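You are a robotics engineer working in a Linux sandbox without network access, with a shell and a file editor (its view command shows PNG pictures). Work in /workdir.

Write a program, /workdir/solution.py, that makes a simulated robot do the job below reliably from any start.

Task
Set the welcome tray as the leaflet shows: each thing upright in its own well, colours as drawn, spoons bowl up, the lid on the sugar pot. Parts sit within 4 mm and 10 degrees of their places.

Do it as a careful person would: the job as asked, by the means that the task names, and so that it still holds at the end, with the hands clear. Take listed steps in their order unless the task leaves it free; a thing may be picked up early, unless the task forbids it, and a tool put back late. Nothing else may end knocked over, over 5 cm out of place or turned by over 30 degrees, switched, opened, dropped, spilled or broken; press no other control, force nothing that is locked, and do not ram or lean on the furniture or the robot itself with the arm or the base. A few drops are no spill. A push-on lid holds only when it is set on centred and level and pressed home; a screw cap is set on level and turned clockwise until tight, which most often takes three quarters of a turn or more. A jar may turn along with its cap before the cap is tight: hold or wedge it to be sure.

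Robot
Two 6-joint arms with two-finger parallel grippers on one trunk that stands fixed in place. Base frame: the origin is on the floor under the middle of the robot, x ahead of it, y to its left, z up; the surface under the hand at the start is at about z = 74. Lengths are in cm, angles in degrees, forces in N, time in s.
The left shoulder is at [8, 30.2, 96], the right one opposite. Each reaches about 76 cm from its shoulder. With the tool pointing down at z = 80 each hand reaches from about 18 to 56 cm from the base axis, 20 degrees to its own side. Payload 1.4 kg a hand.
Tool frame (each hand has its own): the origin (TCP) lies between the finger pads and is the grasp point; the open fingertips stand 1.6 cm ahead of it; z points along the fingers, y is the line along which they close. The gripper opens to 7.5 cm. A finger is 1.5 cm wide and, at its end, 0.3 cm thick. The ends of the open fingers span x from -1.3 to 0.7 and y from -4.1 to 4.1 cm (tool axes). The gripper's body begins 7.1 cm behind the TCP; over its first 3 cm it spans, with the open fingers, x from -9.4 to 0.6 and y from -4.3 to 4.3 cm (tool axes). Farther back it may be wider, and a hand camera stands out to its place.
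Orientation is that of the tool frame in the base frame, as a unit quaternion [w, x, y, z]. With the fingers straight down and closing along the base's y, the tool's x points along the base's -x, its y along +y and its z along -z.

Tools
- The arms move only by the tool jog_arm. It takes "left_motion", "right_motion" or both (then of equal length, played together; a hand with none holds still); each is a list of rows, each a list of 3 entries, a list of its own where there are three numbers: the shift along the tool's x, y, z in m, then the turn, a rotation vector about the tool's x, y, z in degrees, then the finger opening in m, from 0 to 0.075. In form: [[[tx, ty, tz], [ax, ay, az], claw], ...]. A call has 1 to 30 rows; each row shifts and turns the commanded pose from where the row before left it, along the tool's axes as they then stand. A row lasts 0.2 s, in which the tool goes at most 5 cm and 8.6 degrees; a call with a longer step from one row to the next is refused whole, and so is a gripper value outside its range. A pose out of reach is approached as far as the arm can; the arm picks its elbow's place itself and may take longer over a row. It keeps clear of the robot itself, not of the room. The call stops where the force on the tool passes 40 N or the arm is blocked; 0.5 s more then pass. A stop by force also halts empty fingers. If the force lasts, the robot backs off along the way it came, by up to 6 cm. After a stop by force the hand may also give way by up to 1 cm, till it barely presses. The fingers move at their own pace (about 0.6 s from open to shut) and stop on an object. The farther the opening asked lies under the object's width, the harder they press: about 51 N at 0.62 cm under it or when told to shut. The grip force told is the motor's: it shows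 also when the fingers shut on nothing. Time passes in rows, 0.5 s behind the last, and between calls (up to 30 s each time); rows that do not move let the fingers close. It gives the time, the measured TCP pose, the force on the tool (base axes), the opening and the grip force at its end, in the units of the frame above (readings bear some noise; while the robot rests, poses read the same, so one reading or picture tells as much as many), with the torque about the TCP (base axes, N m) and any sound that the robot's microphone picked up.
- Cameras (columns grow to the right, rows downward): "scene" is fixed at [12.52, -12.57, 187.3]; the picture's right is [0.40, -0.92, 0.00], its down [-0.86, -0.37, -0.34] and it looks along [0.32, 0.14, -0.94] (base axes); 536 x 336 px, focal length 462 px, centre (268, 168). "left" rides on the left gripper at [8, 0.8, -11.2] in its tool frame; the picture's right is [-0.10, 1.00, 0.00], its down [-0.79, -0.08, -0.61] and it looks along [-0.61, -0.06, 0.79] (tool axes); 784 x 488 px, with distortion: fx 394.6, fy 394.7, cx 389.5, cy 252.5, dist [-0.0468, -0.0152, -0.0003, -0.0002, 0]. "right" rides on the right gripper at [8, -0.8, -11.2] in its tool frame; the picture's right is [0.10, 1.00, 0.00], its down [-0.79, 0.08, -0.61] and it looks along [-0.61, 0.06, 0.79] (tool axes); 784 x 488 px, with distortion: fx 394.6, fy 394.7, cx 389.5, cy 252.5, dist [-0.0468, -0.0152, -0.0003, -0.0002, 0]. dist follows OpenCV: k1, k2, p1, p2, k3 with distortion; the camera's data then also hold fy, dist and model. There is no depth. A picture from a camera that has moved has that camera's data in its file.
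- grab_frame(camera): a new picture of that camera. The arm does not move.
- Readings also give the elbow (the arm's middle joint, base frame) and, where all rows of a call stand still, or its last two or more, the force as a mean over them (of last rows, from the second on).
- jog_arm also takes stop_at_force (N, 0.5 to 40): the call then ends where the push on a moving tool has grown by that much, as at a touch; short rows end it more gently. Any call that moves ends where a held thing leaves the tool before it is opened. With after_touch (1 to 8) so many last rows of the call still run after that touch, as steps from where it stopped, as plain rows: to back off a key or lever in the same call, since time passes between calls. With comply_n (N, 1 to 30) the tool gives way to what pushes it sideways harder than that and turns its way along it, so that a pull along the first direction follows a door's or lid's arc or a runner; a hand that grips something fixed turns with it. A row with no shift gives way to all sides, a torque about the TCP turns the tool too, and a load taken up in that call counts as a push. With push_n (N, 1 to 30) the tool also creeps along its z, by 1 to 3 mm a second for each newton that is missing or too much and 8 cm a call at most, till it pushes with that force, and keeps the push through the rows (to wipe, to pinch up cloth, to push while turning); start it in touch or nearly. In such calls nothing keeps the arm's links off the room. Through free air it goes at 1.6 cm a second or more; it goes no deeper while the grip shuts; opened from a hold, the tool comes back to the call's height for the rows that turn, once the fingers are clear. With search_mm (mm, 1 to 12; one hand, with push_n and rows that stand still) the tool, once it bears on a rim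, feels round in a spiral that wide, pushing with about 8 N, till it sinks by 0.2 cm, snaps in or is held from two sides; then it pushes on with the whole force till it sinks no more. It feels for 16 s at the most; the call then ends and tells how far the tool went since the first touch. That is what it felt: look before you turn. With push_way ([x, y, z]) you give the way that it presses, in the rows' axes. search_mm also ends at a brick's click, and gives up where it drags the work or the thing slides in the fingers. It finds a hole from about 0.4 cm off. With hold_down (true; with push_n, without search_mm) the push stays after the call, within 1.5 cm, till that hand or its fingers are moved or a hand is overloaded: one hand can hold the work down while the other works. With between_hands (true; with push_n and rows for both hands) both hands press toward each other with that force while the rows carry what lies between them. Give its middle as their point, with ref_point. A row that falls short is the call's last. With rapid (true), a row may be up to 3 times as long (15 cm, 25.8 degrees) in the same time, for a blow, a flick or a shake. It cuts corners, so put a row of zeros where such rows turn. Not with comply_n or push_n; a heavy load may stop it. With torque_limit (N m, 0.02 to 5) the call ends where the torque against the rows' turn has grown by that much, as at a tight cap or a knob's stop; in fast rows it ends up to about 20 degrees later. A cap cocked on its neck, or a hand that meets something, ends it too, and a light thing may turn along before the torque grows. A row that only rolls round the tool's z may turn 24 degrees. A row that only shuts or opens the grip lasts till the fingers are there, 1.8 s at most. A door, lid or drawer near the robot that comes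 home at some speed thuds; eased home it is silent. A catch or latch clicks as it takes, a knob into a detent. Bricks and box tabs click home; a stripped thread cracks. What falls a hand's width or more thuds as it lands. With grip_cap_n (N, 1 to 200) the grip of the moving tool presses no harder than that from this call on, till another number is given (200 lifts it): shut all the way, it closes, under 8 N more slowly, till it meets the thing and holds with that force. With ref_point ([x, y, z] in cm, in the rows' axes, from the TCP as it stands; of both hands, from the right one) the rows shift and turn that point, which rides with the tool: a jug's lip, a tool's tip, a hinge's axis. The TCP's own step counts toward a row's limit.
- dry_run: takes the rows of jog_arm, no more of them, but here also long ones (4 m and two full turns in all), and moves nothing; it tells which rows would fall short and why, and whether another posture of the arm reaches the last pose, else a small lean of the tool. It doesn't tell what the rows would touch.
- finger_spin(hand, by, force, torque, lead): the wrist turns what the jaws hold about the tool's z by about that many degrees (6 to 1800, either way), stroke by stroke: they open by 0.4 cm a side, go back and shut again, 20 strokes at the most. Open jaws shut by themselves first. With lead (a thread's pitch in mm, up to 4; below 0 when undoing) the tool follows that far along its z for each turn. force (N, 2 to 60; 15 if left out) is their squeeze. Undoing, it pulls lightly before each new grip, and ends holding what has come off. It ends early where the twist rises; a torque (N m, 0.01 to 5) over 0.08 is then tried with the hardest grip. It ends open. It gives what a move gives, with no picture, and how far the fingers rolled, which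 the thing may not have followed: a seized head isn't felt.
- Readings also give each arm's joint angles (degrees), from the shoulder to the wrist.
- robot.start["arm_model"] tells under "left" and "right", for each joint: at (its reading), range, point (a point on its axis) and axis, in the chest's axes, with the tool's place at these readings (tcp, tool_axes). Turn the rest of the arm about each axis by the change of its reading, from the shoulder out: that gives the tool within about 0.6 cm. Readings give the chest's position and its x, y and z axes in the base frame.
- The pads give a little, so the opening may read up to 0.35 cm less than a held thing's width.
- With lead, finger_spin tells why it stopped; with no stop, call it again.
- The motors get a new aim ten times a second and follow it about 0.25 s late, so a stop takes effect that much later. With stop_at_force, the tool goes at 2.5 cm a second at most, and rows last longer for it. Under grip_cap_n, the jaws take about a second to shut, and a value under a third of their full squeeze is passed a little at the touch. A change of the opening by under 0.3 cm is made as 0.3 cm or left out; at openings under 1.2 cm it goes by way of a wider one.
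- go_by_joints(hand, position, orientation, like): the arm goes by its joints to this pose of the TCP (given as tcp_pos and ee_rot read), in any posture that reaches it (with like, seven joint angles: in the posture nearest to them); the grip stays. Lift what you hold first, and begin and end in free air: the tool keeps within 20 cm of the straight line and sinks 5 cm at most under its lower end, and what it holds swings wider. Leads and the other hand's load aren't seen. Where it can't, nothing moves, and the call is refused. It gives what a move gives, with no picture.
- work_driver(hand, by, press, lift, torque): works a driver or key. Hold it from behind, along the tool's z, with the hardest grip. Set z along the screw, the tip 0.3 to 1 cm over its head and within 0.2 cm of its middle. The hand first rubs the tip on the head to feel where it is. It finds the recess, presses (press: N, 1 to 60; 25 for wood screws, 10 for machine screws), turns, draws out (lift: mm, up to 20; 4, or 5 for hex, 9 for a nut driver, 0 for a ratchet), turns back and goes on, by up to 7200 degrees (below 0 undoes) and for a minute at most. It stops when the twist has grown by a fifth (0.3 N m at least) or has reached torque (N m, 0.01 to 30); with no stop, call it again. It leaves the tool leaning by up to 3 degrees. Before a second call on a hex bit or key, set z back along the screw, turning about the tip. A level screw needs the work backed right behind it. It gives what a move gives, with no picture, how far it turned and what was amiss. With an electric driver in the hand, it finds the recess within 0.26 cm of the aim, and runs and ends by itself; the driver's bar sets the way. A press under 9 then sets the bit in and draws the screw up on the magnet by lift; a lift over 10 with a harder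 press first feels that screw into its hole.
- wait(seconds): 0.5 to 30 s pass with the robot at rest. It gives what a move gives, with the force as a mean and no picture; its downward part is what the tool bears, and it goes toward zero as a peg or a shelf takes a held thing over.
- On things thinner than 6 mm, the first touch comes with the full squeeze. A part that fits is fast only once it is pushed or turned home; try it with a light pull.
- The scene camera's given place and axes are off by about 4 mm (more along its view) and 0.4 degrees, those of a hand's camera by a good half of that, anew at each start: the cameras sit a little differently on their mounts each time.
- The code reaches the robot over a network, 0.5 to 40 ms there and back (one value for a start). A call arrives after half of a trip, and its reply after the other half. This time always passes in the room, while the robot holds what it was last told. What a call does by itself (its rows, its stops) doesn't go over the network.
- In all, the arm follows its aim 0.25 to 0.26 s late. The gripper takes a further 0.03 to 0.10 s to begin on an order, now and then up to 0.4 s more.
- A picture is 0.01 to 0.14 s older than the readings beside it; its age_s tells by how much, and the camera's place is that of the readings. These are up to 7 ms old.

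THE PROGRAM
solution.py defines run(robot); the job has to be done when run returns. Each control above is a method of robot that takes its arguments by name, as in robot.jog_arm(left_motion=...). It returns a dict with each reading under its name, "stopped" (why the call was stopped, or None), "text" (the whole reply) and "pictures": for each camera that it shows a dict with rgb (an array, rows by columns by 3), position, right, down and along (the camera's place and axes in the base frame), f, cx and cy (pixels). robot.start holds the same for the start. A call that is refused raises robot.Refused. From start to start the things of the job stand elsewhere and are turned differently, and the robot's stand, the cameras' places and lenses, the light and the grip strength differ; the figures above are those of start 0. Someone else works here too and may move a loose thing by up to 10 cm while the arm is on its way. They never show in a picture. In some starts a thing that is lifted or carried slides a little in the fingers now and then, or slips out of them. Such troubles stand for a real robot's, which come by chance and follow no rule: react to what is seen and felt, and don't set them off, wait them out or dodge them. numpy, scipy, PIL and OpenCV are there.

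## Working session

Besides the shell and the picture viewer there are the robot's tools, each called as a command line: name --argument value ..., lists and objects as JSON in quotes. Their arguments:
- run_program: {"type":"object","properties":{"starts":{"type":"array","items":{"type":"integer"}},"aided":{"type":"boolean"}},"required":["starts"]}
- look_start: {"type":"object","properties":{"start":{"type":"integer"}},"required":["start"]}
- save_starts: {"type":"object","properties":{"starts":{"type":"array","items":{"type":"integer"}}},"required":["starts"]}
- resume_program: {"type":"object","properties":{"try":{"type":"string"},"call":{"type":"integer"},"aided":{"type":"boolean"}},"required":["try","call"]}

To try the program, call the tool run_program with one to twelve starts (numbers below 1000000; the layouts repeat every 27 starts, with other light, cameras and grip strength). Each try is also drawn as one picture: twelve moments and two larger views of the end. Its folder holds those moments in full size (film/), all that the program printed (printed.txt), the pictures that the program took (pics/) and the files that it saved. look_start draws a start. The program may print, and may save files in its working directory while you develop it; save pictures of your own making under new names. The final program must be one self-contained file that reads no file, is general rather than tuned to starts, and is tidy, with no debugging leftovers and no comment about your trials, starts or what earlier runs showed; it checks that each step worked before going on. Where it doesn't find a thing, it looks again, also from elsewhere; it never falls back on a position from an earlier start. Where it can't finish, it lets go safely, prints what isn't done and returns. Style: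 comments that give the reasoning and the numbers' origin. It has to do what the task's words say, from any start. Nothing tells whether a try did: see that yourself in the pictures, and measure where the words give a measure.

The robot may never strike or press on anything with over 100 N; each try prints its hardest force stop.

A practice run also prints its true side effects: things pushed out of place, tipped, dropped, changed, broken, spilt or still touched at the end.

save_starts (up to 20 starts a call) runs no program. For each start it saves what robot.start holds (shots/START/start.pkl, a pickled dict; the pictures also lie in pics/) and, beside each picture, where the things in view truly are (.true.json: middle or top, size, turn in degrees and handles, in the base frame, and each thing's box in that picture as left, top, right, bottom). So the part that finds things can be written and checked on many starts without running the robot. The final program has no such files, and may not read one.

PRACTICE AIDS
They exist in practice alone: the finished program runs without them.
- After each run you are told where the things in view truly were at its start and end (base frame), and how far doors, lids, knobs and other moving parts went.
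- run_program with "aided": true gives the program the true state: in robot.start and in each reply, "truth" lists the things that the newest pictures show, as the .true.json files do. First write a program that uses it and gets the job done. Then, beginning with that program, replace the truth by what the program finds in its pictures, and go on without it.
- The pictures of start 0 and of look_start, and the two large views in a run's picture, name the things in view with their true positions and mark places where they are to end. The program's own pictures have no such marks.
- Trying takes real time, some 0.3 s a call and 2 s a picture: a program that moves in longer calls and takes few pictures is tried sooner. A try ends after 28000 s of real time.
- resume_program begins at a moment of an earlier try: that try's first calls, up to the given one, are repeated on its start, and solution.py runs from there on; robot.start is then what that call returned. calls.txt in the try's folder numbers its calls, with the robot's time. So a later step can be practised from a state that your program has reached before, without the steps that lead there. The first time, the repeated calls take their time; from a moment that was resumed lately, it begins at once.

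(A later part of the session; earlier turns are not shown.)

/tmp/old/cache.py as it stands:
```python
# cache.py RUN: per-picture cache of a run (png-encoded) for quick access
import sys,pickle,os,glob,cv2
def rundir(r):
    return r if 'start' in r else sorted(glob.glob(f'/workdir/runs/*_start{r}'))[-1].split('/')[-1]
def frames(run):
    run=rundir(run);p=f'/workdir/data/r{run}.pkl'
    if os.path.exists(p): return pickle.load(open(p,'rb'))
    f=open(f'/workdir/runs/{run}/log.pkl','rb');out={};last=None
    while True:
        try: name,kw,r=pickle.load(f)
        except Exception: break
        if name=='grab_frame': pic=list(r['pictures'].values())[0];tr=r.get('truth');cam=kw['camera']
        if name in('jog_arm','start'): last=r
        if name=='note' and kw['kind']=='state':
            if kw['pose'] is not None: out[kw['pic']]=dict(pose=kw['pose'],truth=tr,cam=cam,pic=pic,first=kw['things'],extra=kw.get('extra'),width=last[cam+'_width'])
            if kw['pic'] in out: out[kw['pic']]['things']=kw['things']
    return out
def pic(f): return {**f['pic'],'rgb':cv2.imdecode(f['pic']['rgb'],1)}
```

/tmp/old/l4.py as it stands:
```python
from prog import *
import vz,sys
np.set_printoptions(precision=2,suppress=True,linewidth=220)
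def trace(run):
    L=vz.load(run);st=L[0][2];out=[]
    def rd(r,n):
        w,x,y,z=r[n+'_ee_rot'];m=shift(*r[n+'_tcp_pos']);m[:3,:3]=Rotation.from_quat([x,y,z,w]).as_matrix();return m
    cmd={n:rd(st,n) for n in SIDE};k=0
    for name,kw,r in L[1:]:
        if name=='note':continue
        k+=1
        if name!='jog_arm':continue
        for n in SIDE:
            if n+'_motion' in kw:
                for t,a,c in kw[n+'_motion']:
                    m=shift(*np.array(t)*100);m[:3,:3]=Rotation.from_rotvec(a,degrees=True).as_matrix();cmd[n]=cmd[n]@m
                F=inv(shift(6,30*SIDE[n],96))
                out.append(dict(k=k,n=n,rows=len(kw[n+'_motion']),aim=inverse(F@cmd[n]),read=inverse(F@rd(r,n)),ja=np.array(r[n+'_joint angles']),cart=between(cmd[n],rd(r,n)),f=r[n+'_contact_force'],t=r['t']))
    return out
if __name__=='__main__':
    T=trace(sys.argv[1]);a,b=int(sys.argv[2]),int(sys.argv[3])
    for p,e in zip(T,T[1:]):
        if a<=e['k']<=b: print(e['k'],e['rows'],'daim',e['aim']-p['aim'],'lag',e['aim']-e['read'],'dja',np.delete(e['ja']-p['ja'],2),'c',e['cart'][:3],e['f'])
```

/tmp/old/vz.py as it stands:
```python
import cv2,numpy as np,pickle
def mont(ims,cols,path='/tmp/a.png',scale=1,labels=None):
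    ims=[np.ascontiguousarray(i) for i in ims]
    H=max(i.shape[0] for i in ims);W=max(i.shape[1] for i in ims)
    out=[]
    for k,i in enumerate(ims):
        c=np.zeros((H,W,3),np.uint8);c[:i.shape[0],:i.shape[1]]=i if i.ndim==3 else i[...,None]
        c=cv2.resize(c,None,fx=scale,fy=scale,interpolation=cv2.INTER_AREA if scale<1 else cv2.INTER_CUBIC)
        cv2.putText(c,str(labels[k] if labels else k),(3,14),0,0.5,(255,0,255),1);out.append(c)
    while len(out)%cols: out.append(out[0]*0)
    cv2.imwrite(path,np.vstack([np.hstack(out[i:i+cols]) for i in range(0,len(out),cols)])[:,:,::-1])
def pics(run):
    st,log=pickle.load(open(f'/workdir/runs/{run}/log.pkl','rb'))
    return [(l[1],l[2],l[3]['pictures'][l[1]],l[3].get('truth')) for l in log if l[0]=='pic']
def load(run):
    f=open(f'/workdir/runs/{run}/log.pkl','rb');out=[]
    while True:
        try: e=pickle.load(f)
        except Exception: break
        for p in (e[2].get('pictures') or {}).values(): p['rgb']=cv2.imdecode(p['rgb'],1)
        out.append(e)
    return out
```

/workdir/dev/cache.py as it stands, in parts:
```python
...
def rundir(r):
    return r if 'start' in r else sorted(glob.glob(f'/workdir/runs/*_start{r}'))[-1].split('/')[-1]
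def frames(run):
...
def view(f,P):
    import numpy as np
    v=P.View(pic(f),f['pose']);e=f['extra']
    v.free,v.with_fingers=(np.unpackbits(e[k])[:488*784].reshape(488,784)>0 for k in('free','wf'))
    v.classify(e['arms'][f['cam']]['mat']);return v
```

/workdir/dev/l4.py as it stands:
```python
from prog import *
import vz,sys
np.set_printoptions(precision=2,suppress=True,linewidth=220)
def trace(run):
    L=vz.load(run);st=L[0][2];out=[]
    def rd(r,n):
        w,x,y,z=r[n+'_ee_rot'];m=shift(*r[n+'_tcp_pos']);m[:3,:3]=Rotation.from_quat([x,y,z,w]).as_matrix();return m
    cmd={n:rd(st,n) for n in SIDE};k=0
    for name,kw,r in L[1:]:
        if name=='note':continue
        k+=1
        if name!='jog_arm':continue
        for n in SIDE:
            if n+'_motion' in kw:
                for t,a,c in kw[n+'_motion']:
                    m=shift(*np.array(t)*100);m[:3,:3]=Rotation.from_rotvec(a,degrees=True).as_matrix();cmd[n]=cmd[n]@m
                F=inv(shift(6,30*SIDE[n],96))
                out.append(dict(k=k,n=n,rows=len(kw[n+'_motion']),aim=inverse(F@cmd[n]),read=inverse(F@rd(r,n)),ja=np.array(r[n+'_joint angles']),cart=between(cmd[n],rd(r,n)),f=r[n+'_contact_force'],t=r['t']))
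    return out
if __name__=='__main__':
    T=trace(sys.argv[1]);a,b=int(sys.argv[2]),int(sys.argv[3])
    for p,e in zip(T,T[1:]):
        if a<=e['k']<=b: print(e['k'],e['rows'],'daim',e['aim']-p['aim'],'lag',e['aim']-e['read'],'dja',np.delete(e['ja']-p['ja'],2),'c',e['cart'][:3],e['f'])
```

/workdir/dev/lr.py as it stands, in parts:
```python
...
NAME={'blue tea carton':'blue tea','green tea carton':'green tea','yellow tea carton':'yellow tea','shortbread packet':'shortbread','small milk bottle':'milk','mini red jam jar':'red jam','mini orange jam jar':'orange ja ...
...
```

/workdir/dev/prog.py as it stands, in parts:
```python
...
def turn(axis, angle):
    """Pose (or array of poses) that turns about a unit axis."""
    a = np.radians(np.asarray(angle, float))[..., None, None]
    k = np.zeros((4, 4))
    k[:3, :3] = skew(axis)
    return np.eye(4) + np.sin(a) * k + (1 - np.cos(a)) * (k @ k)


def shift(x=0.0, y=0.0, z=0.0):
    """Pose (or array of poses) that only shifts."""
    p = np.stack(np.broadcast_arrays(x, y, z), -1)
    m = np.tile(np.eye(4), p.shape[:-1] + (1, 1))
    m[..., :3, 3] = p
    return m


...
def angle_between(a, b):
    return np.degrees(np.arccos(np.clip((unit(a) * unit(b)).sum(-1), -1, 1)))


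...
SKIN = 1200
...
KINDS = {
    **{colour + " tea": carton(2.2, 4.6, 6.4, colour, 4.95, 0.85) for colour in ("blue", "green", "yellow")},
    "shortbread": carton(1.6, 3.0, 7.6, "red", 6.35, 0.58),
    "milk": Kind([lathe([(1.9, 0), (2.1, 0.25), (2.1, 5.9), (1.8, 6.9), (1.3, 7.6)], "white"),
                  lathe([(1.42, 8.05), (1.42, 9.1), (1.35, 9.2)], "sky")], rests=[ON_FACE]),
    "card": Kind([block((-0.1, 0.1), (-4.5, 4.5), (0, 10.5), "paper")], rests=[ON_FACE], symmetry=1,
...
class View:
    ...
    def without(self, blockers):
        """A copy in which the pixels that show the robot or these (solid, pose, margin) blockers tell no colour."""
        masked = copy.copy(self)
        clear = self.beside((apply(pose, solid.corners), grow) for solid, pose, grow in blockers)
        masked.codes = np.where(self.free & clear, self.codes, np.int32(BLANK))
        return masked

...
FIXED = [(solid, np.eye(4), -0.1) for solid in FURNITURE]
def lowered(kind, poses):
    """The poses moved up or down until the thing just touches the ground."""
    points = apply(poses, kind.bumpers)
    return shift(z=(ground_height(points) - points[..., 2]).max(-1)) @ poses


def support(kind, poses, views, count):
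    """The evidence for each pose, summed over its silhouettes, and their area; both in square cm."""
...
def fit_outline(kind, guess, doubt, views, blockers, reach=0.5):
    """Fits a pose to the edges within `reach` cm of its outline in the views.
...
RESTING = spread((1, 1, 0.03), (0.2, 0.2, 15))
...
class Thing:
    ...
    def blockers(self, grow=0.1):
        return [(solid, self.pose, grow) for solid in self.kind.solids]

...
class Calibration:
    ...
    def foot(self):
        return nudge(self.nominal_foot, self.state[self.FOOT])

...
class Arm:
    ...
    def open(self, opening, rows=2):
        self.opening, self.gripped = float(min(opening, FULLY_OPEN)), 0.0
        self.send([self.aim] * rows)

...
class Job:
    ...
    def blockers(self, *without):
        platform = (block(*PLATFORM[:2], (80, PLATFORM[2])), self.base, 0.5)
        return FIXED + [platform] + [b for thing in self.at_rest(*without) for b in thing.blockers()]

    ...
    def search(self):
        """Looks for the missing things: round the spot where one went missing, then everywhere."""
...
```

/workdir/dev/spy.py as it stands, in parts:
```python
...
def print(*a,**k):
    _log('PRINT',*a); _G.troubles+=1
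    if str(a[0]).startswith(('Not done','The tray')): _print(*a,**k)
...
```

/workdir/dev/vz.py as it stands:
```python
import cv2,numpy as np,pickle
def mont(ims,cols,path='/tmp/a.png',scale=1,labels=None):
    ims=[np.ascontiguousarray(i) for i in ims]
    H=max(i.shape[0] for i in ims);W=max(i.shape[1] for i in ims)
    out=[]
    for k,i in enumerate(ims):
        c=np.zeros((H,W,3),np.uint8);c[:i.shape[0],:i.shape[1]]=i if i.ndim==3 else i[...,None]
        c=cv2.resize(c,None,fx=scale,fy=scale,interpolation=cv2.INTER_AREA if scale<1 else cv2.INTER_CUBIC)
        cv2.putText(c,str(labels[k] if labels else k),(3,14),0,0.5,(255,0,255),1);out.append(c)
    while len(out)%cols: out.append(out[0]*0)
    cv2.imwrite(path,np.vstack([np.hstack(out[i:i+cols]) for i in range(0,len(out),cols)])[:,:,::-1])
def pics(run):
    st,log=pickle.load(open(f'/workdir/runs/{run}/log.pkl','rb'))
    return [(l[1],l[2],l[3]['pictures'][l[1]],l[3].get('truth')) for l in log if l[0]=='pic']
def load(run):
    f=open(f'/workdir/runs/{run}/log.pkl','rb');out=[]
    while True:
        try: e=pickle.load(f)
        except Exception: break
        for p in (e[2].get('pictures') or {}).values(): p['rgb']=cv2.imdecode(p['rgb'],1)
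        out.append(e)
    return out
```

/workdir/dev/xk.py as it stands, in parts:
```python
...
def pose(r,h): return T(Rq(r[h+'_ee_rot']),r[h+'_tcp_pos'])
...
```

```bash
cd /workdir/dev; cat > /tmp/t6.py <<'E'
import sys,re,numpy as np
from l4 import *
for run in sys.argv[1:]:
    T=trace(run);L=open(f'/workdir/runs/{run}/log.txt').read().split('\n')
    free=set()
    for i,l in enumerate(L):
        if ' glide' in l:
            m=re.search(r'^ *(\d+) +glide \[(.*?)\] miss \[(.*?)\] \S+ (.*)',l);foot=m[4].strip('[] ').split()
            if not foot or float(foot[2])>77.55 and float(foot[0])<9: free.add(int(m[1]))
    for arm in('right','left'):
        R=[[] for _ in range(6)];S=[[] for _ in range(6)]
        for a,b,c in zip(T,T[1:],T[2:]):
            if not(a['n']==b['n']==c['n']==arm and c['k'] in free and b['k'] in free and c['k']==b['k']+1): continue
            d1,d2=b['read']-a['read'],c['read']-b['read'];dl=(c['aim']-c['read'])-(b['aim']-b['read'])
            for j in range(6):
                if min(abs(d1[j]),abs(d2[j]))>0.06: (R if d1[j]*d2[j]<0 else S)[j].append(dl[j]*np.sign(d2[j])/2)
        print(run,arm,'rev',' '.join(f'{np.median(r):.2f}±{np.subtract(*np.percentile(r,[84,16]))/2:.2f}({len(r)})' if len(r)>2 else '-' for r in R),'| same sd',' '.join(f'{np.subtract(*np.percentile(r,[84,16])):.2f}' if len(r)>2 else '-' for r in S))
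E
PYTHONPATH=.:$PYTHONPATH python /tmp/t6.py 033_start26 033_start12 033_start0 033_start14 025_start8 025_start2
```

```text
033_start26 right rev 0.03±0.01(7) - - - 0.13±0.06(6) 0.06±0.04(6) | same sd - 0.17 0.32 0.26 0.09 -
033_start26 left rev 0.01±0.03(10) 0.43±0.25(3) -0.04±0.24(3) - 0.13±0.05(16) 0.05±0.06(10) | same sd 0.03 0.17 0.34 0.38 - 0.11
033_start12 right rev 0.02±0.05(42) 0.30±0.12(13) 0.04±0.10(18) 0.06±0.33(14) 0.11±0.11(59) 0.01±0.11(49) | same sd 0.08 0.23 0.38 0.34 0.37 0.15
033_start12 left rev -0.02±0.06(9) 0.25±0.05(3) 0.03±0.22(9) - 0.11±0.07(9) 0.08±0.06(5) | same sd 0.03 0.13 0.44 0.41 0.10 -
033_start0 right rev 0.04±0.03(18) 0.22±0.17(6) -0.23±0.23(5) 0.15±0.06(4) 0.14±0.09(21) 0.04±0.08(8) | same sd 0.04 0.20 0.43 0.43 - 0.06
033_start0 left rev 0.01±0.02(22) 0.27±0.08(5) -0.00±0.15(10) 0.05±0.07(5) 0.17±0.08(23) 0.07±0.06(21) | same sd 0.09 0.15 0.30 0.37 0.25 0.13
033_start14 right rev 0.06±0.03(7) 0.25±0.16(3) -0.11±0.02(3) - 0.11±0.09(18) 0.09±0.03(11) | same sd 0.03 0.23 0.29 0.28 0.08 0.10
033_start14 left rev 0.04±0.05(18) 0.28±0.06(5) 0.04±0.08(8) 0.08±0.14(5) 0.10±0.07(24) 0.05±0.08(18) | same sd 0.02 0.17 0.30 0.41 0.09 0.11
025_start8 right rev 0.01±0.04(18) 0.32±0.15(8) -0.23±0.06(6) 0.05±0.18(3) 0.13±0.10(26) 0.06±0.05(13) | same sd - 0.18 0.31 0.35 0.11 0.10
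025_start8 left rev 0.02±0.03(13) - 0.12±0.12(10) -0.09±0.14(4) 0.12±0.06(21) 0.05±0.08(18) | same sd 0.04 0.12 0.25 0.22 - 0.11
025_start2 right rev 0.03±0.03(28) 0.32±0.14(9) -0.24±0.13(5) -0.23±0.14(3) 0.14±0.05(31) 0.06±0.08(22) | same sd 0.10 0.20 0.29 0.33 - 0.17
025_start2 left rev 0.00±0.03(8) - 0.07±0.07(3) - 0.09±0.12(14) 0.10±0.12(11) | same sd 0.07 0.13 0.27 0.33 0.11 0.24
```

```bash
cd /workdir/dev; cat > gm.py <<'E'
# rms of the misses of small free glides, stirs per set-down
import sys,re,glob,numpy as np
np.set_printoptions(precision=3,suppress=True)
def rd(r): return r if '/' in r else '/workdir/runs/'+r if 'start' in r else sorted(glob.glob(f'/workdir/runs/*_start{r}'))[-1]
for run in sys.argv[1:]:
    t=open(rd(run)+'/log.txt').read();M=[]
    for m in re.finditer(r'glide \[(.*?)\] miss \[(.*?)\] \S+ (.*)',t):
        d,e,foot=np.array(m[1].split(),float),np.array(m[2].split(),float),m[3].strip('[] ').split()
        if np.linalg.norm(d)<1 and(not foot or float(foot[2])>77.55 and float(foot[0])<8.5): M.append(e)
    print(rd(run).split('/')[-1],len(M),np.sqrt(np.mean(np.square(M),0)),'stirs',t.count(' stir'),'/',t.count(' DOWN'))
E
python gm.py 0 14 26 12; awk '$1>=528 && $1<=625' ../runs/033_start12/log.txt | cut -c1-150 | grep -vE "glide| pic " | grep -E "purple|PUT|DOWN|load|SEARCH|shut"; grep "found purple" ../runs/033_start12/log.txt
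```

```text
033_start0 102 [0.075 0.069 0.149] stirs 3 / 23
033_start14 91 [0.098 0.06  0.136] stirs 3 / 22
033_start26 43 [0.069 0.056 0.143] stirs 2 / 12
033_start12 138 [0.092 0.09  0.181] stirs 10 / 29
 528 ===== purple jam cpu 113
 532 PICK purple jam left [-11.81  47.76  76.2 ] lean -30 w4.0 site [0.  0.  2.5] [ 12.  39.  32.  36. -26. -56.]
 535   confirm purple jam True  c0.39 s0.61 d0.08  err[-0.3   0.41  0.2 ] tilt 180/90
 538   confirm purple jam True  c0.36 s0.45 d0.15  err[-0.45  0.4   0.2 ] tilt 180/90
 543   shut (20.0,) 3.89 16.9
 549  PUT [-4.7  37.51 77.2 ] 0 lean 60 [-14.  32.  56. -48. -40.  27.]
 551   load  s0.44 w3.89 dh [-0.01 -0.02 -0.02  0.07  0.07  0.01] foot [-4.8  37.65 79.15] err[-0.03  0.29  0.01] tilt 91/1
 554  DOWN True [ 0.34 -0.14  0.  ]
 560   confirm purple jam None  c0.12 s0.33 d0.08  err[-0.12  0.38 -0.15] tilt 89/0
 567 PICK purple jam right [-3.27 35.45 77.25] lean 54 w4.0 site [0.  0.  3.3] [ 39.  63. -25.  40.  53. -74.]
 574   confirm purple jam None  c-0.07 s0.46 d0.54  err[-0.12  0.38 -0.15] tilt 89/0
 586   confirm purple jam None  c0.01 s0.37 d0.08  err[-0.12  0.38 -0.15] tilt 89/0
 586 PRINT purple jam: the purple jam had to be looked at from elsewhere
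 590 PICK purple jam right [-3.27 35.45 77.25] lean -34 w4.0 site [0.  0.  3.8] [ 37.  66. -29.  48.  34.  99.]
 593   confirm purple jam False  c-0.06 s0.22 d0.09  err[-0.12  0.38 -0.15] tilt 89/0
 593 PRINT purple jam: the purple jam is not where it was
 594 SEARCH ['purple jam']
 608 SEARCHED, missing []
 612 PICK purple jam right [-3.29 35.09 77.4 ] lean 24 w4.0 site [0.  0.  3.8] [ 52.  55. -23.  35.   2.  -4.]
 615   confirm purple jam True  c0.55 s0.67 d0.32  err[ 0.18 -0.   -0.  ] tilt 0/0
 618   confirm purple jam True  c0.57 s0.71 d0.10  err[ 0.08 -0.04 -0.  ] tilt 0/0
 623   shut (20.0,) 3.86 16.4
  86  found purple jam  [-11.88  47.65  76.2 ] c0.26 s0.43 err[-0.33  0.38  0.2 ] tilt 180/90
```

```bash
cd /workdir/dev; awk '$1>=909 && $1<=1160' ../runs/033_start12/log.txt | cut -c1-140 | grep -vE "glide| pic |stir" | grep -E "teal|PUT|DOWN|load|SEARCH|shut|witness" | grep -v "teal capsule 1"; grep "found teal" ../runs/033_start12/log.txt;  awk '$1>=1232 && $1<=1250' ../runs/033_start12/log.txt | cut -c1-140 | grep -v " pic "
```

```text
 909 ===== teal capsule 2 cpu 171
 914 PICK teal capsule left [-24.01  14.    75.65] lean -6 w3.4 site [0.5 0.  2.7] [-65.  47.  -1.  45.  -7. -69.]
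 917   confirm teal capsule False  c-0.08 s0.39 d0.10  err[-0.06  0.03  0.15] tilt 84/88
 917 PRINT teal capsule 2: the teal capsule is not where it was
 918 SEARCH ['teal capsule']
 932 SEARCHED, missing []
 932 PRINT teal capsule 2: nothing found that can be moved there
 932 SEARCH ['teal capsule']
 944 SEARCHED, missing []
 946 PICK teal capsule right [-24.41  13.91  75.65] lean -22 w3.4 site [-0.44  0.    2.93] [46. 39. 22. 48. 12. 33.]
 949   confirm teal capsule True  c0.54 s0.67 d0.41  err[-0.05 -0.06  0.15] tilt 84/88
 952   confirm teal capsule True  c0.64 s0.63 d0.08  err[ 0.03 -0.08  0.14] tilt 84/88
 957   shut (20.0,) 2.91 16.8
 962   witness dist 28 angle 103 slant 16 cpu 1.7
 962  PUT [-7.55  0.2  76.2 ] 1.2 lean 62 [-11.  17.  67. -25.  56. -54.]
 964   load  s0.50 w2.91 dh [ 0.06 -0.    0.    0.17 -2.26 -0.28] foot [-7.56  0.16 79.61] err[0.04 0.05 0.21] tilt 2/170
 974   load  s0.56 w2.91 dh [ 0.    0.04 -0.03 -0.14  1.36  0.11] foot [-7.46  0.47 79.19] err[0.08 0.11 0.19] tilt 0/160
 984   load  s0.53 w2.91 dh [-0.01 -0.01 -0.06  0.11  0.87 -0.1 ] foot [-7.22  0.45 79.29] err[0.11 0.28 0.09] tilt 1/148
 994   load  s0.39 w2.91 dh [ 0.02 -0.   -0.06  0.02  0.79 -0.03] foot [-7.19  0.54 79.34] err[0.14 0.27 0.04] tilt 1/142
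1004   load  s0.39 w2.91 dh [-0.   -0.02  0.    0.14  0.28 -0.26] foot [-7.3   0.63 79.07] err[0.12 0.25 0.07] tilt 1/140
1012  DOWN False [0.16 0.33 3.  ]
1012 PRINT the teal capsule does not go down there
1021   witness dist 47 angle 110 slant 49 cpu 1.3
1021  PUT [ -9.6 -23.4  75.2] 0 lean 63 [-57.  23.  63. -27.  57. -54.]
1023   load SLID s0.63 w2.91 dh [ 0.61 -0.   -0.37 -0.   31.68 -0.06] foot [-10.67 -23.56  77.29] err[-0.37 -0.   -0.33] tilt 31/137
1023  DOWN None [-1.07 -0.16  2.09]
1031   witness dist 39 angle 95 slant 58 cpu 1.2
1031  PUT [-8.18 23.14 76.69] 0 lean 11 [  53.   39.    8.   46.   11. -109.]
1033   load  s0.64 w2.91 dh [ 0.   -0.01 -0.02  0.03 -1.98  0.01] foot [-8.45 23.12 79.01] err[ 0.39 -0.09  0.02] tilt 82/84
1036  DOWN True [-0.12 -0.25  0.02]
1042   confirm teal capsule True  c0.46 s0.44 d0.25  err[0.34 0.02 0.05] tilt 84/84
1046 PICK teal capsule right [-9.91 23.19 76.85] lean -38 w3.4 site [-0.36  0.    3.05] [ 72.  42.  24.  20. -37. -94.]
1049   confirm teal capsule True  c0.51 s0.51 d0.19  err[ 0.15 -0.01  0.04] tilt 84/84
1052   confirm teal capsule True  c0.55 s0.51 d0.25  err[-0.08  0.08  0.05] tilt 84/84
1058 PRINT teal capsule 2: the fingers met something at the teal capsule
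1059 SEARCH ['teal capsule']
1071 SEARCHED, missing []
1076 PICK teal capsule left [-10.24  23.17  76.86] lean 6 w3.4 site [-0.5  0.   2.7] [-44.  44.  -0.  40.  -2. -24.]
1079   confirm teal capsule True  c0.63 s0.93 d0.10  err[-0.09  0.01  0.04] tilt 84/84
1082   confirm teal capsule True  c0.75 s0.86 d0.02  err[-0.08  0.    0.05] tilt 84/84
1087   shut (20.0,) 3.5 16.3
1092   witness dist 36 angle 37 slant 66 cpu 1.1
1092  PUT [ 1.9  34.2  76.69] 0 lean 6 [-19.  44.   1.  43.   5. -89.]
1094   load  s0.74 w3.5 dh [ 0.23  0.01  0.09 -0.04 -2.41 -0.01] foot [ 1.81 33.56 78.91] err[-0.12 -0.02  0.03] tilt 82/84
1097  DOWN True [ 0.03 -0.01  0.14]
1103   confirm teal capsule True  c0.71 s0.62 d0.62  err[ 0.12 -0.05  0.04] tilt 84/84
1107 PICK teal capsule left [ 1.87 35.82 76.84] lean -38 w3.4 site [-0.36  0.    3.05] [ -3.  57.  -7.  48. -38. -72.]
1110   confirm teal capsule True  c0.65 s0.76 d0.40  err[-0.21  0.17  0.04] tilt 84/84
1113   confirm teal capsule True  c0.76 s0.70 d0.03  err[-0.23  0.19  0.05] tilt 84/84
1119   shut (20.0,) 3.46 16.2
1124   witness dist 29 angle 88 slant 13 cpu 1.1
1124  PUT [-7.55  0.2  76.2 ] 1.2 lean 46 [-61.  54. -12.   2.  -1.  -1.]
1126   load  s0.73 w3.46 dh [-0.08 -0.04 -0.06  0.57  3.13 -0.68] foot [-7.52 -0.03 80.11] err[-0.    0.15  0.11] tilt 3/2
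1136   load  s0.76 w3.46 dh [ 0.03 -0.01 -0.04  0.07  2.02 -0.07] foot [-7.5   0.2  79.22] err[-0.03  0.09  0.02] tilt 2/2
1146   load  s0.75 w3.46 dh [ 0.06  0.01  0.   -0.05  2.45 -0.03] foot [-7.43  0.08 78.96] err[ 0.05 -0.04 -0.04] tilt 2/3
1154   load  s0.90 w3.46 dh [ 0.11 -0.03 -0.04  0.3   2.19 -0.37] foot [-7.48  0.2  76.11] err[ 0.01 -0.01 -0.09] tilt 2/1
1154  DOWN True [ 0.07 -0.   -0.09]
1160   confirm teal capsule True teal capsule 2 c0.47 s0.85 d0.11 [-7.45  0.11 77.71] err[-0.    0.04  0.01] tilt 1/0
  86  found teal capsule  [-18.12  22.97  76.67] c0.79 s0.73 err[-0.07  0.   -0.03] tilt 0/0
  86  found teal capsule  [-24.08  13.99  75.64] c0.63 s0.78 err[-0.13  0.02  0.14] tilt 84/88
1232 ===== cup 2 cpu 260
1234 PICK cup right [ -7.67 -44.91  77.74] lean 23 w5.7 site [0.  0.  4.4] [-60.  63. -39.  68.  28. -54.]
1237   confirm cup True  c0.34 s0.64 d0.34  err[0.23 0.15 0.26] tilt 21/20
1240   confirm cup True  c0.26 s0.53 d0.30  err[0.37 0.11 0.01] tilt 20/20
1240 PRINT cup 2: the right arm does not reach there
1243 PICK cup right [ -7.23 -44.77  77.61] lean 4 w5.7 site [0.  0.  4.4] [-56.  59. -32.  59.  -1.  34.]
1246   confirm cup True  c0.60 s0.83 d0.45  err[0.04 0.1  0.36] tilt 18/20
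1249   confirm cup True  c0.62 s0.73 d0.04  err[0.01 0.06 0.37] tilt 19/20
1250    glide [ 0.21  0.03 -0.57] miss [ 0.06 -0.05  0.12] 0.3 
```

```bash
cd /workdir/dev; awk '$1>=914 && $1<=964' ../runs/033_start12/log.txt | grep " pic " | cut -c1-60 | tr '\n' ';'; awk '$1>=532 && $1<=551' ../runs/033_start12/log.txt | grep " pic " | cut -c1-60 | tr '\n' ';'; python - <<'E'
import pickle
s=pickle.load(open('/workdir/runs/033_start12/log.pkl','rb'))[2]
for t in s['truth']:
    if t.get('tilt',0)>10: print(t)
E
```

```text
 917   pic 201 left 34/0.39 d0.03,0.05 39/0.44 d0.06,0.09 75; 923   pic 202 right 139/0.75 d0.01,0.03; 926   pic 203 right 152/0.75 d0.03,0.04; 929   pic 204 right 249/0.73 d0.02,0.07; 932   pic 205 right 117/0.71 d0.03,0.06; 935   pic 206 right 63/0.59 d0.02,0.05; 938   pic 207 right 53/0.59 d0.04,0.06; 941   pic 208 right 166/0.76 d0.04,0.09; 944   pic 209 right 78/0.66 d0.03,0.08; 949   pic 210 right 22/0.33 d0.02,0.04 26/0.39 d0.04,0.09 5; 952   pic 211 right 5/0.25 d0.01,0.01 8/0.40 d0.02,0.03 27/; 963   pic 212 right 112/0.70 d0.08,0.08; 964   pic 213 left 105/0.61 d0.05,0.07; 535   pic 119 left 33/0.63 d0.02,0.05; 538   pic 120 left 33/0.94 d0.04,0.07; 550   pic 121 right 196/0.73 d0.06,0.11; 551   pic 122 left 79/0.27 d0.03,0.04 122/0.41 d0.31,0.47 1;{'name': 'mini purple jam jar', 'centre': [31.6, 24.8, 76.0], 'size': [4.0, 4.0, 4.4], 'yaw': 4.0, 'tilt': 90, 'foot_top_z': [73.6, 78.3]}
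{'name': 'teal coffee capsule', 'centre': [19.2, -8.5, 75.5], 'size': [3.6, 3.6, 3.0], 'yaw': 107.0, 'tilt': 88, 'foot_top_z': [73.3, 77.7]}
{'name': 'blue rimmed cup', 'centre': [21.7, -18.3, 78.0], 'size': [7.8, 5.7, 5.8], 'yaw': -5.0, 'tilt': 21, 'foot_top_z': [73.8, 82.2]}
{'name': 'blue rimmed cup', 'centre': [36.1, -68.1, 77.3], 'size': [7.8, 5.7, 5.8], 'yaw': -62.0, 'tilt': 21, 'foot_top_z': [72.9, 81.7]}
```

```bash
cd /workdir/dev; OMP_NUM_THREADS=1 python ov.py 033_start12 -201:teal:4 -210:teal:4 -211:teal:4 212:teal:4 213:teal:4 119:purple:5 120:purple:5 121:purple:5 122:purple:5
```

```text
(no output)
```

View /tmp/a.png

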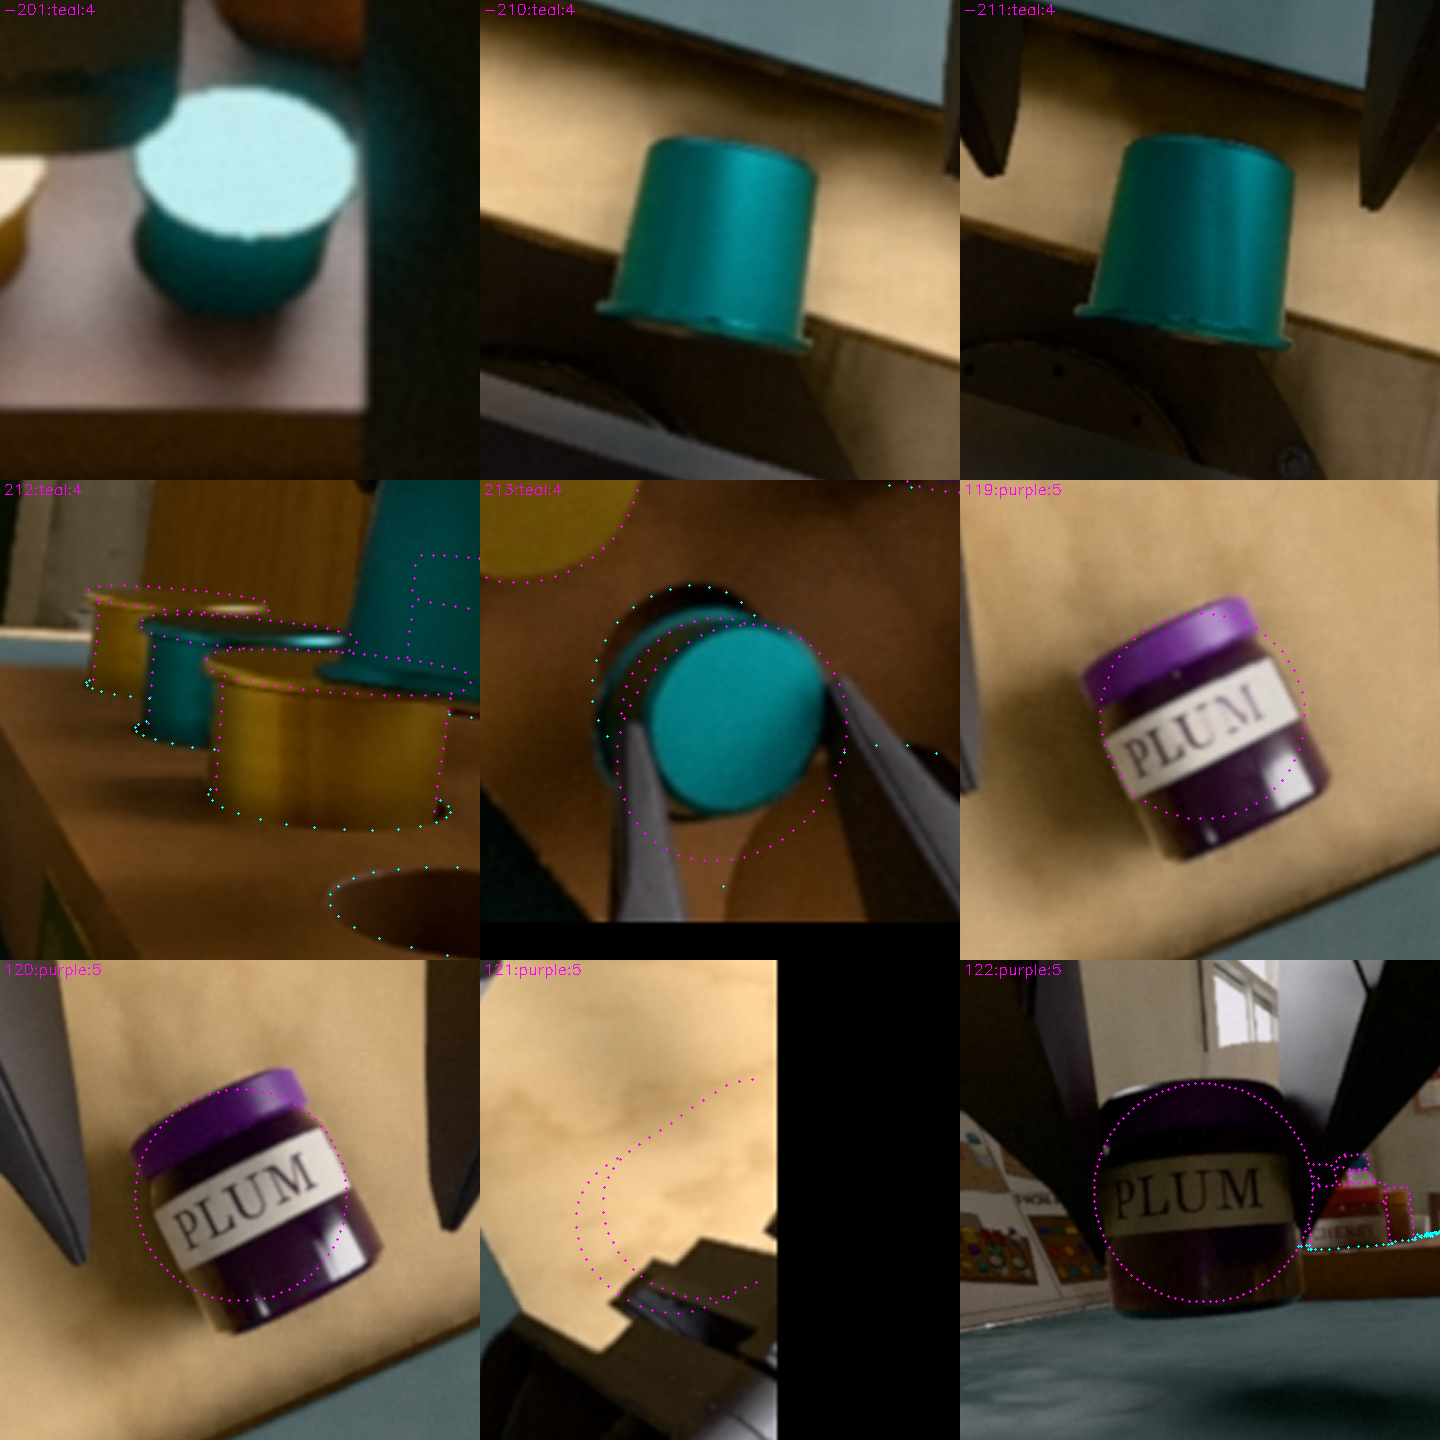

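```bash
cd /workdir/dev; cat offl.py mt.py pl.py | cut -c1-220; ls ../runs | tr '\n' ' '; du -sh ../runs ../data; df -h /workdir | tail -1
```

```text
# offline replay of a run with the present build (must make the same calls): offl.py RUN upto
import sys,os,pickle,cv2,numpy as np
run,upto=sys.argv[1],int(sys.argv[2])
f=open(f'/workdir/runs/{run}/log.pkl','rb')
def nxt():
    while True:
        name,kw,r=pickle.load(f)
        if name!='note':
            for p in (r.get('pictures') or {}).values(): p['rgb']=cv2.imdecode(p['rgb'],1)
            return name,kw,r
class Fake:
    class Refused(Exception): pass
    def __init__(s): s.start=nxt()[2]; s.k=0
    def __getattr__(s,name):
        def g(**kw):
            n,k,r=nxt(); s.k+=1
            assert n==name,(s.k,n,name)
            if s.k>upto: raise G['_Abort']()
            return r
        return g
os.makedirs('/tmp/off',exist_ok=True); os.chdir('/tmp/off')
G={'__name__':'sol'}; exec(compile(open('/workdir/solution.py').read(),'sol','exec'),G); G['run'](Fake())
os.system(f'cp job_*.pk /workdir/runs/{run}/; tail -n 3 log.txt; rm job_*.pk')
from prog import *
import prog
L={}
for k,(x,y) in enumerate([(57.4,-25.2),(57.4,-40.2),(52.4,-30.2),(52.4,-25.2),(52.4,-25.2),(52.4,-30.2),(62.4,-25.2),(52.4,-30.2),(62.4,-30.2),(62.4,-35.2),(52.4,-40.2),(57.4,-40.2),(52.4,-45.2),(52.4,-30.2),(57.4,-30.2)
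def mintilt(base,seat,side,head,lean,aside,low):
    T=np.arange(0,45.)
    g=shift(z=10.3)@turn(Z,head)@shift(aside)@turn(Y,180-lean)@shift(-PAD[0],0,-.6)
    P=np.array([askew(seat,t) for t in T])@g
    q=inverse(inv(base@shift(6,30*side,96))@P)
    lo=JOINT_LOW.copy();lo[2]=low
    s=np.nan_to_num(np.minimum(q-lo,JOINT_HIGH-q).min(-1),nan=-9)
    return T[s>1.5].min() if (s>1.5).any() else 99
for low in (-55,-66):
  print('elbow',low)
  for (x,y),ks in sorted(L.items()):
    base=shift(-(x-9.25),-(y+22.73))
    out=[]
    for seat,side in (('card 2',-1),('card',-1),('card',1)):
        r=[(mintilt(base,seat,side,h,l,a,low),abs(l),h,l,a) for h in (90,270) for l in range(-90,91,15) for a in (-3,0,3)]
        r0=min(t for t in r if t[3]==0 and t[4]==0); r=min(r)
        out.append(f'{r0[0]:3.0f} h{r0[2]:3d} |{r[0]:3.0f} h{r[2]:3d} l{r[3]:3d} a{r[4]:2d}')
    print(x,y,'  ##  '.join(out),ks)
# offline planning test on found layouts
from tr import *
import time,json,glob
np.set_printoptions(precision=1,suppress=True,linewidth=200)
class Fake:
    Refused=Exception
    def __init__(s,st): s.start=st
def job_for(s):
    D=data(s);J=Job(Fake(D['start']));J.locate_tray()
    for n,p,*_ in pickle.load(open(f'/workdir/data/f{s}.pkl','rb')): J.things.append(Thing(n,p))
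    J.things+=[Thing(sort_of(k),SEATS[k][0],k) for k in SLOTS]
    return J
def lean(T): return np.degrees(np.arctan2(-T[2,0],-T[2,2]))
def play(J,steps=STEPS,quiet=14):
    out=[]
    for step in steps:
        txt='';worst=0
        for _ in range(6):
            if step=='lid' and not J.placed('pot'): break
            p=next((p for p in J.plans(step,[]) if np.isfinite(p.cost)),None)
            if p is None:
                th=[t for t in J.things if t.name==sort_of(step) and t.seat not in STEPS];worst=99
                if not th: txt+='none';break
                p=Plan(th[0],[SEATS[step][0]],step,J.arms,J.room(th[0]),[])
                txt+=f'IMPOSSIBLE(start {(p.place[p.table["pose"]]==0).sum()} goal {(p.place[p.table["pose"]]==1).sum()})';th[0].pose=SEATS[step][0];th[0].seat=step;break
            a,b=p.first_move();g=p.grips[a['grip']]['tool'];th=p.thing;worst=max(worst,p.cost)
            txt+=('' if p.seats[1] else f'({th.name})')+f"{'RL'[a['arm']]}{lean(p.poses[a['pose']]@g):.0f}>{lean(p.poses[b['pose']]@g):.0f}[{p.cost:.0f}] "
            th.pose=p.poses[b['pose']];th.seat=p.seats.get(p.place[b['pose']])
            if th.seat==step: break
        if worst>quiet: out.append(f'{step}: {txt}')
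    return '| '.join(out)
if __name__=='__main__':
  for s in map(int,sys.argv[1:]):
    J=job_for(s);t0=time.time();o=play(J,quiet=24)
    print(s,J.base[:2,3],f'{time.time()-t0:.0f}s',o,flush=True)
002_start1 004_start0 005_start11 005_start2 006_start2 007_start2 008_start0 009_start0 010_start0 011_start1 011_start12 011_start13 011_start15 011_start16 011_start17 011_start19 011_start3 011_start4 011_start6 011_start7 011_start9 012_start0 012_start2 012_start5 013_start2 014_start0 015_start0 016_start0 016_start2 016_start5 017_start14 017_start8 017_start9 018_start14 018_start6 018_start8 018_start9 019_start0 019_start6 020_start0 020_start14 020_start9 021_start14 021_start2 021_start6 021_start9 022_start14 022_start2 022_start5 023_start2 023_start6 024_start6 024_start8 024_start9 025_start2 025_start8 026_start2 026_start8 027_start8 028_start8 029_start8 030_start8 031_start8 032_start8 033_start0 033_start12 033_start14 033_start26 9.4G	../runs
792M	../data
/dev/vda        252G   13G   70G  15% /
```

```bash
cd /workdir/dev; cat > at.py <<'E'
# attitude test on approach views
import sys,time,re,numpy as np
import prog as P
from prog import *
from cache import frames,view,rundir
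from lr import NAME
np.set_printoptions(precision=2,suppress=True,linewidth=200)
def cands(th):
    kind=th.kind
    spins=np.array([turn(Z,h)@rest for rest in kind.rests for h in (range(0,360,30) if abs(rest[2,2])<.9 else [0])])
    return lowered(kind,shift(*th.centre)@spins@shift(*-kind.middle))
for run in sys.argv[1:]:
    F=frames(run);L=open(f'/workdir/runs/{rundir(run)}/log.txt').read()
    for m in re.finditer(r'PICK (.*?) (left|right) \[(.*?)\](.*?)(?= shut|PRINT)',L,re.S):
        if KINDS[m[1]].symmetry: continue
        ks=[int(k) for k in re.findall(r'pic (\d+)',m[4])][:2];fs=[F[k] for k in ks]
        T=[Thing(*t) for t in fs[0]['first']];c=np.array(m[3].split(),float);th=min((t for t in T if t.name==m[1]),key=lambda t:np.linalg.norm(t.centre-c))
        o=fs[0]['extra']['o'];tr=[t for f in fs for t in f['truth'] if NAME.get(t['name'])==th.name and np.linalg.norm(t['centre']-o-th.centre)<2]
        bl=[b for t in T if t is not th for b in t.blockers()];V=[view(f,P).without(bl) for f in fs]
        t0=time.process_time();R=[]
        for g in cands(th):
            p,_,s=fit_outline(th.kind,g,RESTING,V,bl+FIXED,0.6);e,a=support(th.kind,p[None],V,SKIN);R.append((s,e[0]/(a[0]+4),angle_between(p[:3,2],Z),np.degrees(np.arctan2(p[1,2],p[0,2]))))
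        R=np.array(R);R=R[np.argsort(-R[:,0]-.5*R[:,1])];b=R[0];other=[r for r in R if abs(r[2]-b[2])>30 or(60<b[2]<120 and abs((r[3]-b[3]+180)%360-180)>40)]
        f=lambda r:f's{r[0]:.2f} c{r[1]:.2f} t{r[2]:.0f} h{r[3]:.0f}'
        print(ks[0],th.name,'true',tr[0]['tilt'] if tr else '?','had',f'{angle_between(th.pose[:3,2],Z):.0f}',f'{np.degrees(np.arctan2(th.pose[1,2],th.pose[0,2])):.0f}','|',f(b),'|',f(other[0]) if other else '',f'{time.process_time()-t0:.1f}s',flush=True)
E
export OMP_NUM_THREADS=1; python at.py 033_start12 > /tmp/o1 & python at.py 033_start0 033_start14 > /tmp/o2; wait; cat /tmp/o1 /tmp/o2
```

```text
85 milk true 0 had 0 -115 | s0.80 c0.64 t0 h-7 | s0.42 c0.21 t90 h-145 0.6s
103 red jam true 0 had 0 -7 | s0.67 c0.79 t180 h163 | s0.55 c0.77 t0 h140 0.7s
111 orange jam true 0 had 0 -140 | s0.88 c0.80 t180 h-166 | s0.78 c0.74 t0 h-97 0.7s
119 purple jam true 90 had 180 125 | s0.75 c0.21 t90 h-86 | s0.68 c0.32 t90 h95 0.5s
125 purple jam true 0 had 89 -60 | s0.65 c0.33 t180 h-147 | s0.44 c0.45 t0 h133 0.6s
130 purple jam true 0 had 89 -60 | s0.97 c0.04 t180 h89 | s0.58 c0.74 t0 h69 0.3s
135 purple jam true 0 had 0 92 | s0.71 c0.56 t0 h-31 | s0.78 c0.29 t180 h146 0.7s
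143 pot true 0 had 0 23 | s0.57 c0.38 t0 h37 | s0.41 c0.08 t90 h-119 0.7s
151 lid true ? had 32 -180 | s0.30 c0.73 t0 h173 | s0.36 c0.56 t140 h-67 0.6s
177 gold capsule true 0 had 0 -137 | s0.87 c0.79 t0 h133 | s0.50 c0.79 t180 h30 0.7s
185 teal capsule true 0 had 0 -165 | s0.72 c0.78 t0 h-15 | s0.49 c0.58 t84 h-172 0.7s
193 gold capsule true 0 had 0 11 | s0.65 c0.84 t0 h-21 | s0.38 c0.75 t84 h93 0.4s
201 teal capsule true 88 had 84 -175 | s0.40 c-0.08 t84 h-175 | s0.31 c-0.09 t84 h3 0.3s
210 teal capsule true 88 had 84 12 | s0.61 c0.54 t84 h-175 | s0.54 c0.62 t84 h2 0.6s
228 teal capsule true 84 had 84 165 | s0.81 c0.75 t84 h-20 | s0.43 c0.76 t180 h50 0.7s
234 teal capsule true 84 had 84 -20 | s0.83 c0.75 t84 h-20 | s0.62 c0.68 t84 h-115 0.7s
240 teal capsule true 84 had 84 73 | s0.72 c0.72 t84 h68 | s0.64 c0.74 t84 h-116 0.5s
87 milk true 0 had 0 -3 | s0.81 c0.58 t0 h46 | s0.30 c0.47 t90 h62 0.7s
105 red jam true 0 had 0 -154 | s0.87 c0.72 t180 h-166 | s0.76 c0.72 t0 h144 0.8s
113 orange jam true 0 had 0 64 | s0.92 c0.70 t180 h-94 | s0.84 c0.57 t0 h170 0.8s
121 purple jam true 0 had 0 -1 | s0.79 c0.38 t0 h-45 | s0.80 c0.06 t180 h-104 0.7s
129 pot true ? had 0 -29 | s0.77 c0.43 t0 h13 | s0.53 c-0.03 t90 h-1 0.5s
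137 lid true ? had 0 -66 | s0.84 c0.45 t0 h-26 | s0.36 c0.32 t140 h-28 0.6s
161 gold capsule true 0 had 3 59 | s0.84 c0.79 t0 h62 | s0.50 c0.78 t180 h-22 0.5s
169 teal capsule true 0 had 3 116 | s0.84 c0.69 t0 h-50 | s0.59 c0.61 t180 h31 0.5s
177 gold capsule true 0 had 0 42 | s0.84 c0.78 t0 h-88 | s0.56 c0.68 t84 h27 0.6s
185 teal capsule true 0 had 3 8 | s0.76 c0.71 t0 h37 | s0.62 c0.73 t84 h-1 0.4s
81 milk true 0 had 0 -20 | s0.86 c0.75 t0 h-13 | s0.32 c0.56 t90 h61 0.7s
99 red jam true 0 had 0 22 | s0.85 c0.73 t180 h-52 | s0.82 c0.78 t0 h74 0.7s
107 orange jam true 0 had 0 92 | s0.82 c0.70 t180 h166 | s0.76 c0.68 t0 h46 0.7s
115 purple jam true 0 had 0 -7 | s0.84 c0.04 t180 h-153 | s0.71 c0.30 t0 h7 0.7s
123 pot true ? had 0 131 | s0.64 c0.29 t0 h-20 | s0.36 c-0.05 t90 h-150 0.7s
131 lid true ? had 36 -91 | s0.41 c0.60 t140 h59 | s0.32 c0.71 t0 h-94 0.6s
155 gold capsule true 0 had 0 123 | s0.84 c0.82 t0 h39 | s0.61 c0.75 t84 h24 0.7s
163 teal capsule true 0 had 0 113 | s0.56 c-0.06 t0 h-8 | s0.47 c-0.16 t84 h176 0.6s
172 teal capsule true 0 had 0 56 | s0.85 c0.78 t0 h63 | s0.56 c0.81 t180 h-90 0.6s
180 gold capsule true 0 had 0 97 | s0.79 c0.83 t0 h-8 | s0.49 c0.83 t180 h145 0.5s
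188 teal capsule true 0 had 0 -44 | s0.68 c0.82 t0 h-33 | s0.62 c0.75 t84 h-59 0.7s
```

```bash
cd /workdir/dev; python - <<'E'
import pickle,glob
for k in range(27):
    try: s=pickle.load(open(f'/workdir/shots/{k}/start.pkl','rb'))
    except Exception as e: print(k,'-');continue
    import json
    T={}
    for f in glob.glob(f'/workdir/shots/{k}/pics/*.true.json')+glob.glob(f'/workdir/shots/{k}/*.true.json'):
        d=json.load(open(f));d=d if isinstance(d,list) else d.get('things',d)
        for t in d:
            if t.get('tilt',0)>45: T[(t['name'],tuple(t['centre']))]=t['tilt']
    if T: print(k,'; '.join(f"{n.replace('mini ','').replace('coffee ','')} {c} {v}" for (n,c),v in T.items()))
E
grep -A22 "PICK red jam" ../runs/033_start12/log.txt | grep pic | cut -c1-30 | tr '\n' ' '; OMP_NUM_THREADS=1 python ov.py 033_start12 -104:red:3.6 -105:red:3.6 -106:red:3.6 -112:orange:3.6 -113:orange:3.6 -114:orange:3.6 105:red:3.6 106:red:3.6 114:orange:3.6
```

```text
1 shortbread packet (45.3, 30.6, 74.8) 90; gold capsule (24.6, -4.7, 75.5) 88
3 green tea carton (52.6, 47.0, 76.3) 90; shortbread packet (23.7, 46.5, 74.8) 90
4 shortbread packet (32.0, 46.6, 74.8) 90; gold capsule (43.3, 44.6, 75.6) 84
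6 gold capsule (28.9, 40.3, 75.5) 88; teal capsule (29.8, 16.1, 75.5) 89
7 shortbread packet (35.2, 42.1, 74.8) 90; teal capsule (18.8, 27.3, 75.5) 88; gold capsule (26.2, 39.0, 75.6) 84
9 shortbread packet (46.1, 35.8, 74.8) 90
12 purple jam jar (31.6, 24.8, 76.0) 90; teal capsule (19.2, -8.5, 75.5) 88
13 shortbread packet (25.6, 41.5, 75.5) 90; gold capsule (19.6, 25.4, 75.5) 89
15 green tea carton (56.2, 40.7, 75.1) 90
16 shortbread packet (39.9, 26.3, 74.8) 90; purple jam jar (46.9, 24.7, 76.0) 90
17 red jam jar (63.1, 40.1, 76.0) 90; teal capsule (29.5, 0.8, 75.5) 89
18 orange jam jar (52.1, 35.9, 76.0) 90
19 green tea carton (46.0, 30.7, 75.1) 90; gold capsule (19.0, 8.3, 75.5) 88
20 green tea carton (57.8, 37.0, 76.3) 90
21 green tea carton (61.9, 40.1, 75.1) 90
22 shortbread packet (57.2, 40.4, 74.8) 90; purple jam jar (46.3, 40.1, 76.0) 90
23 gold capsule (28.3, 45.0, 75.6) 84
24 gold capsule (53.1, 29.1, 75.6) 84
 461   pic 103 right 29/0.57 d  464   pic 104 right 24/0.59 d  474   pic 105 right 110/0.92   475   pic 106 left 175/0.71 d  483   pic 107 right 95/0.79 d 
```

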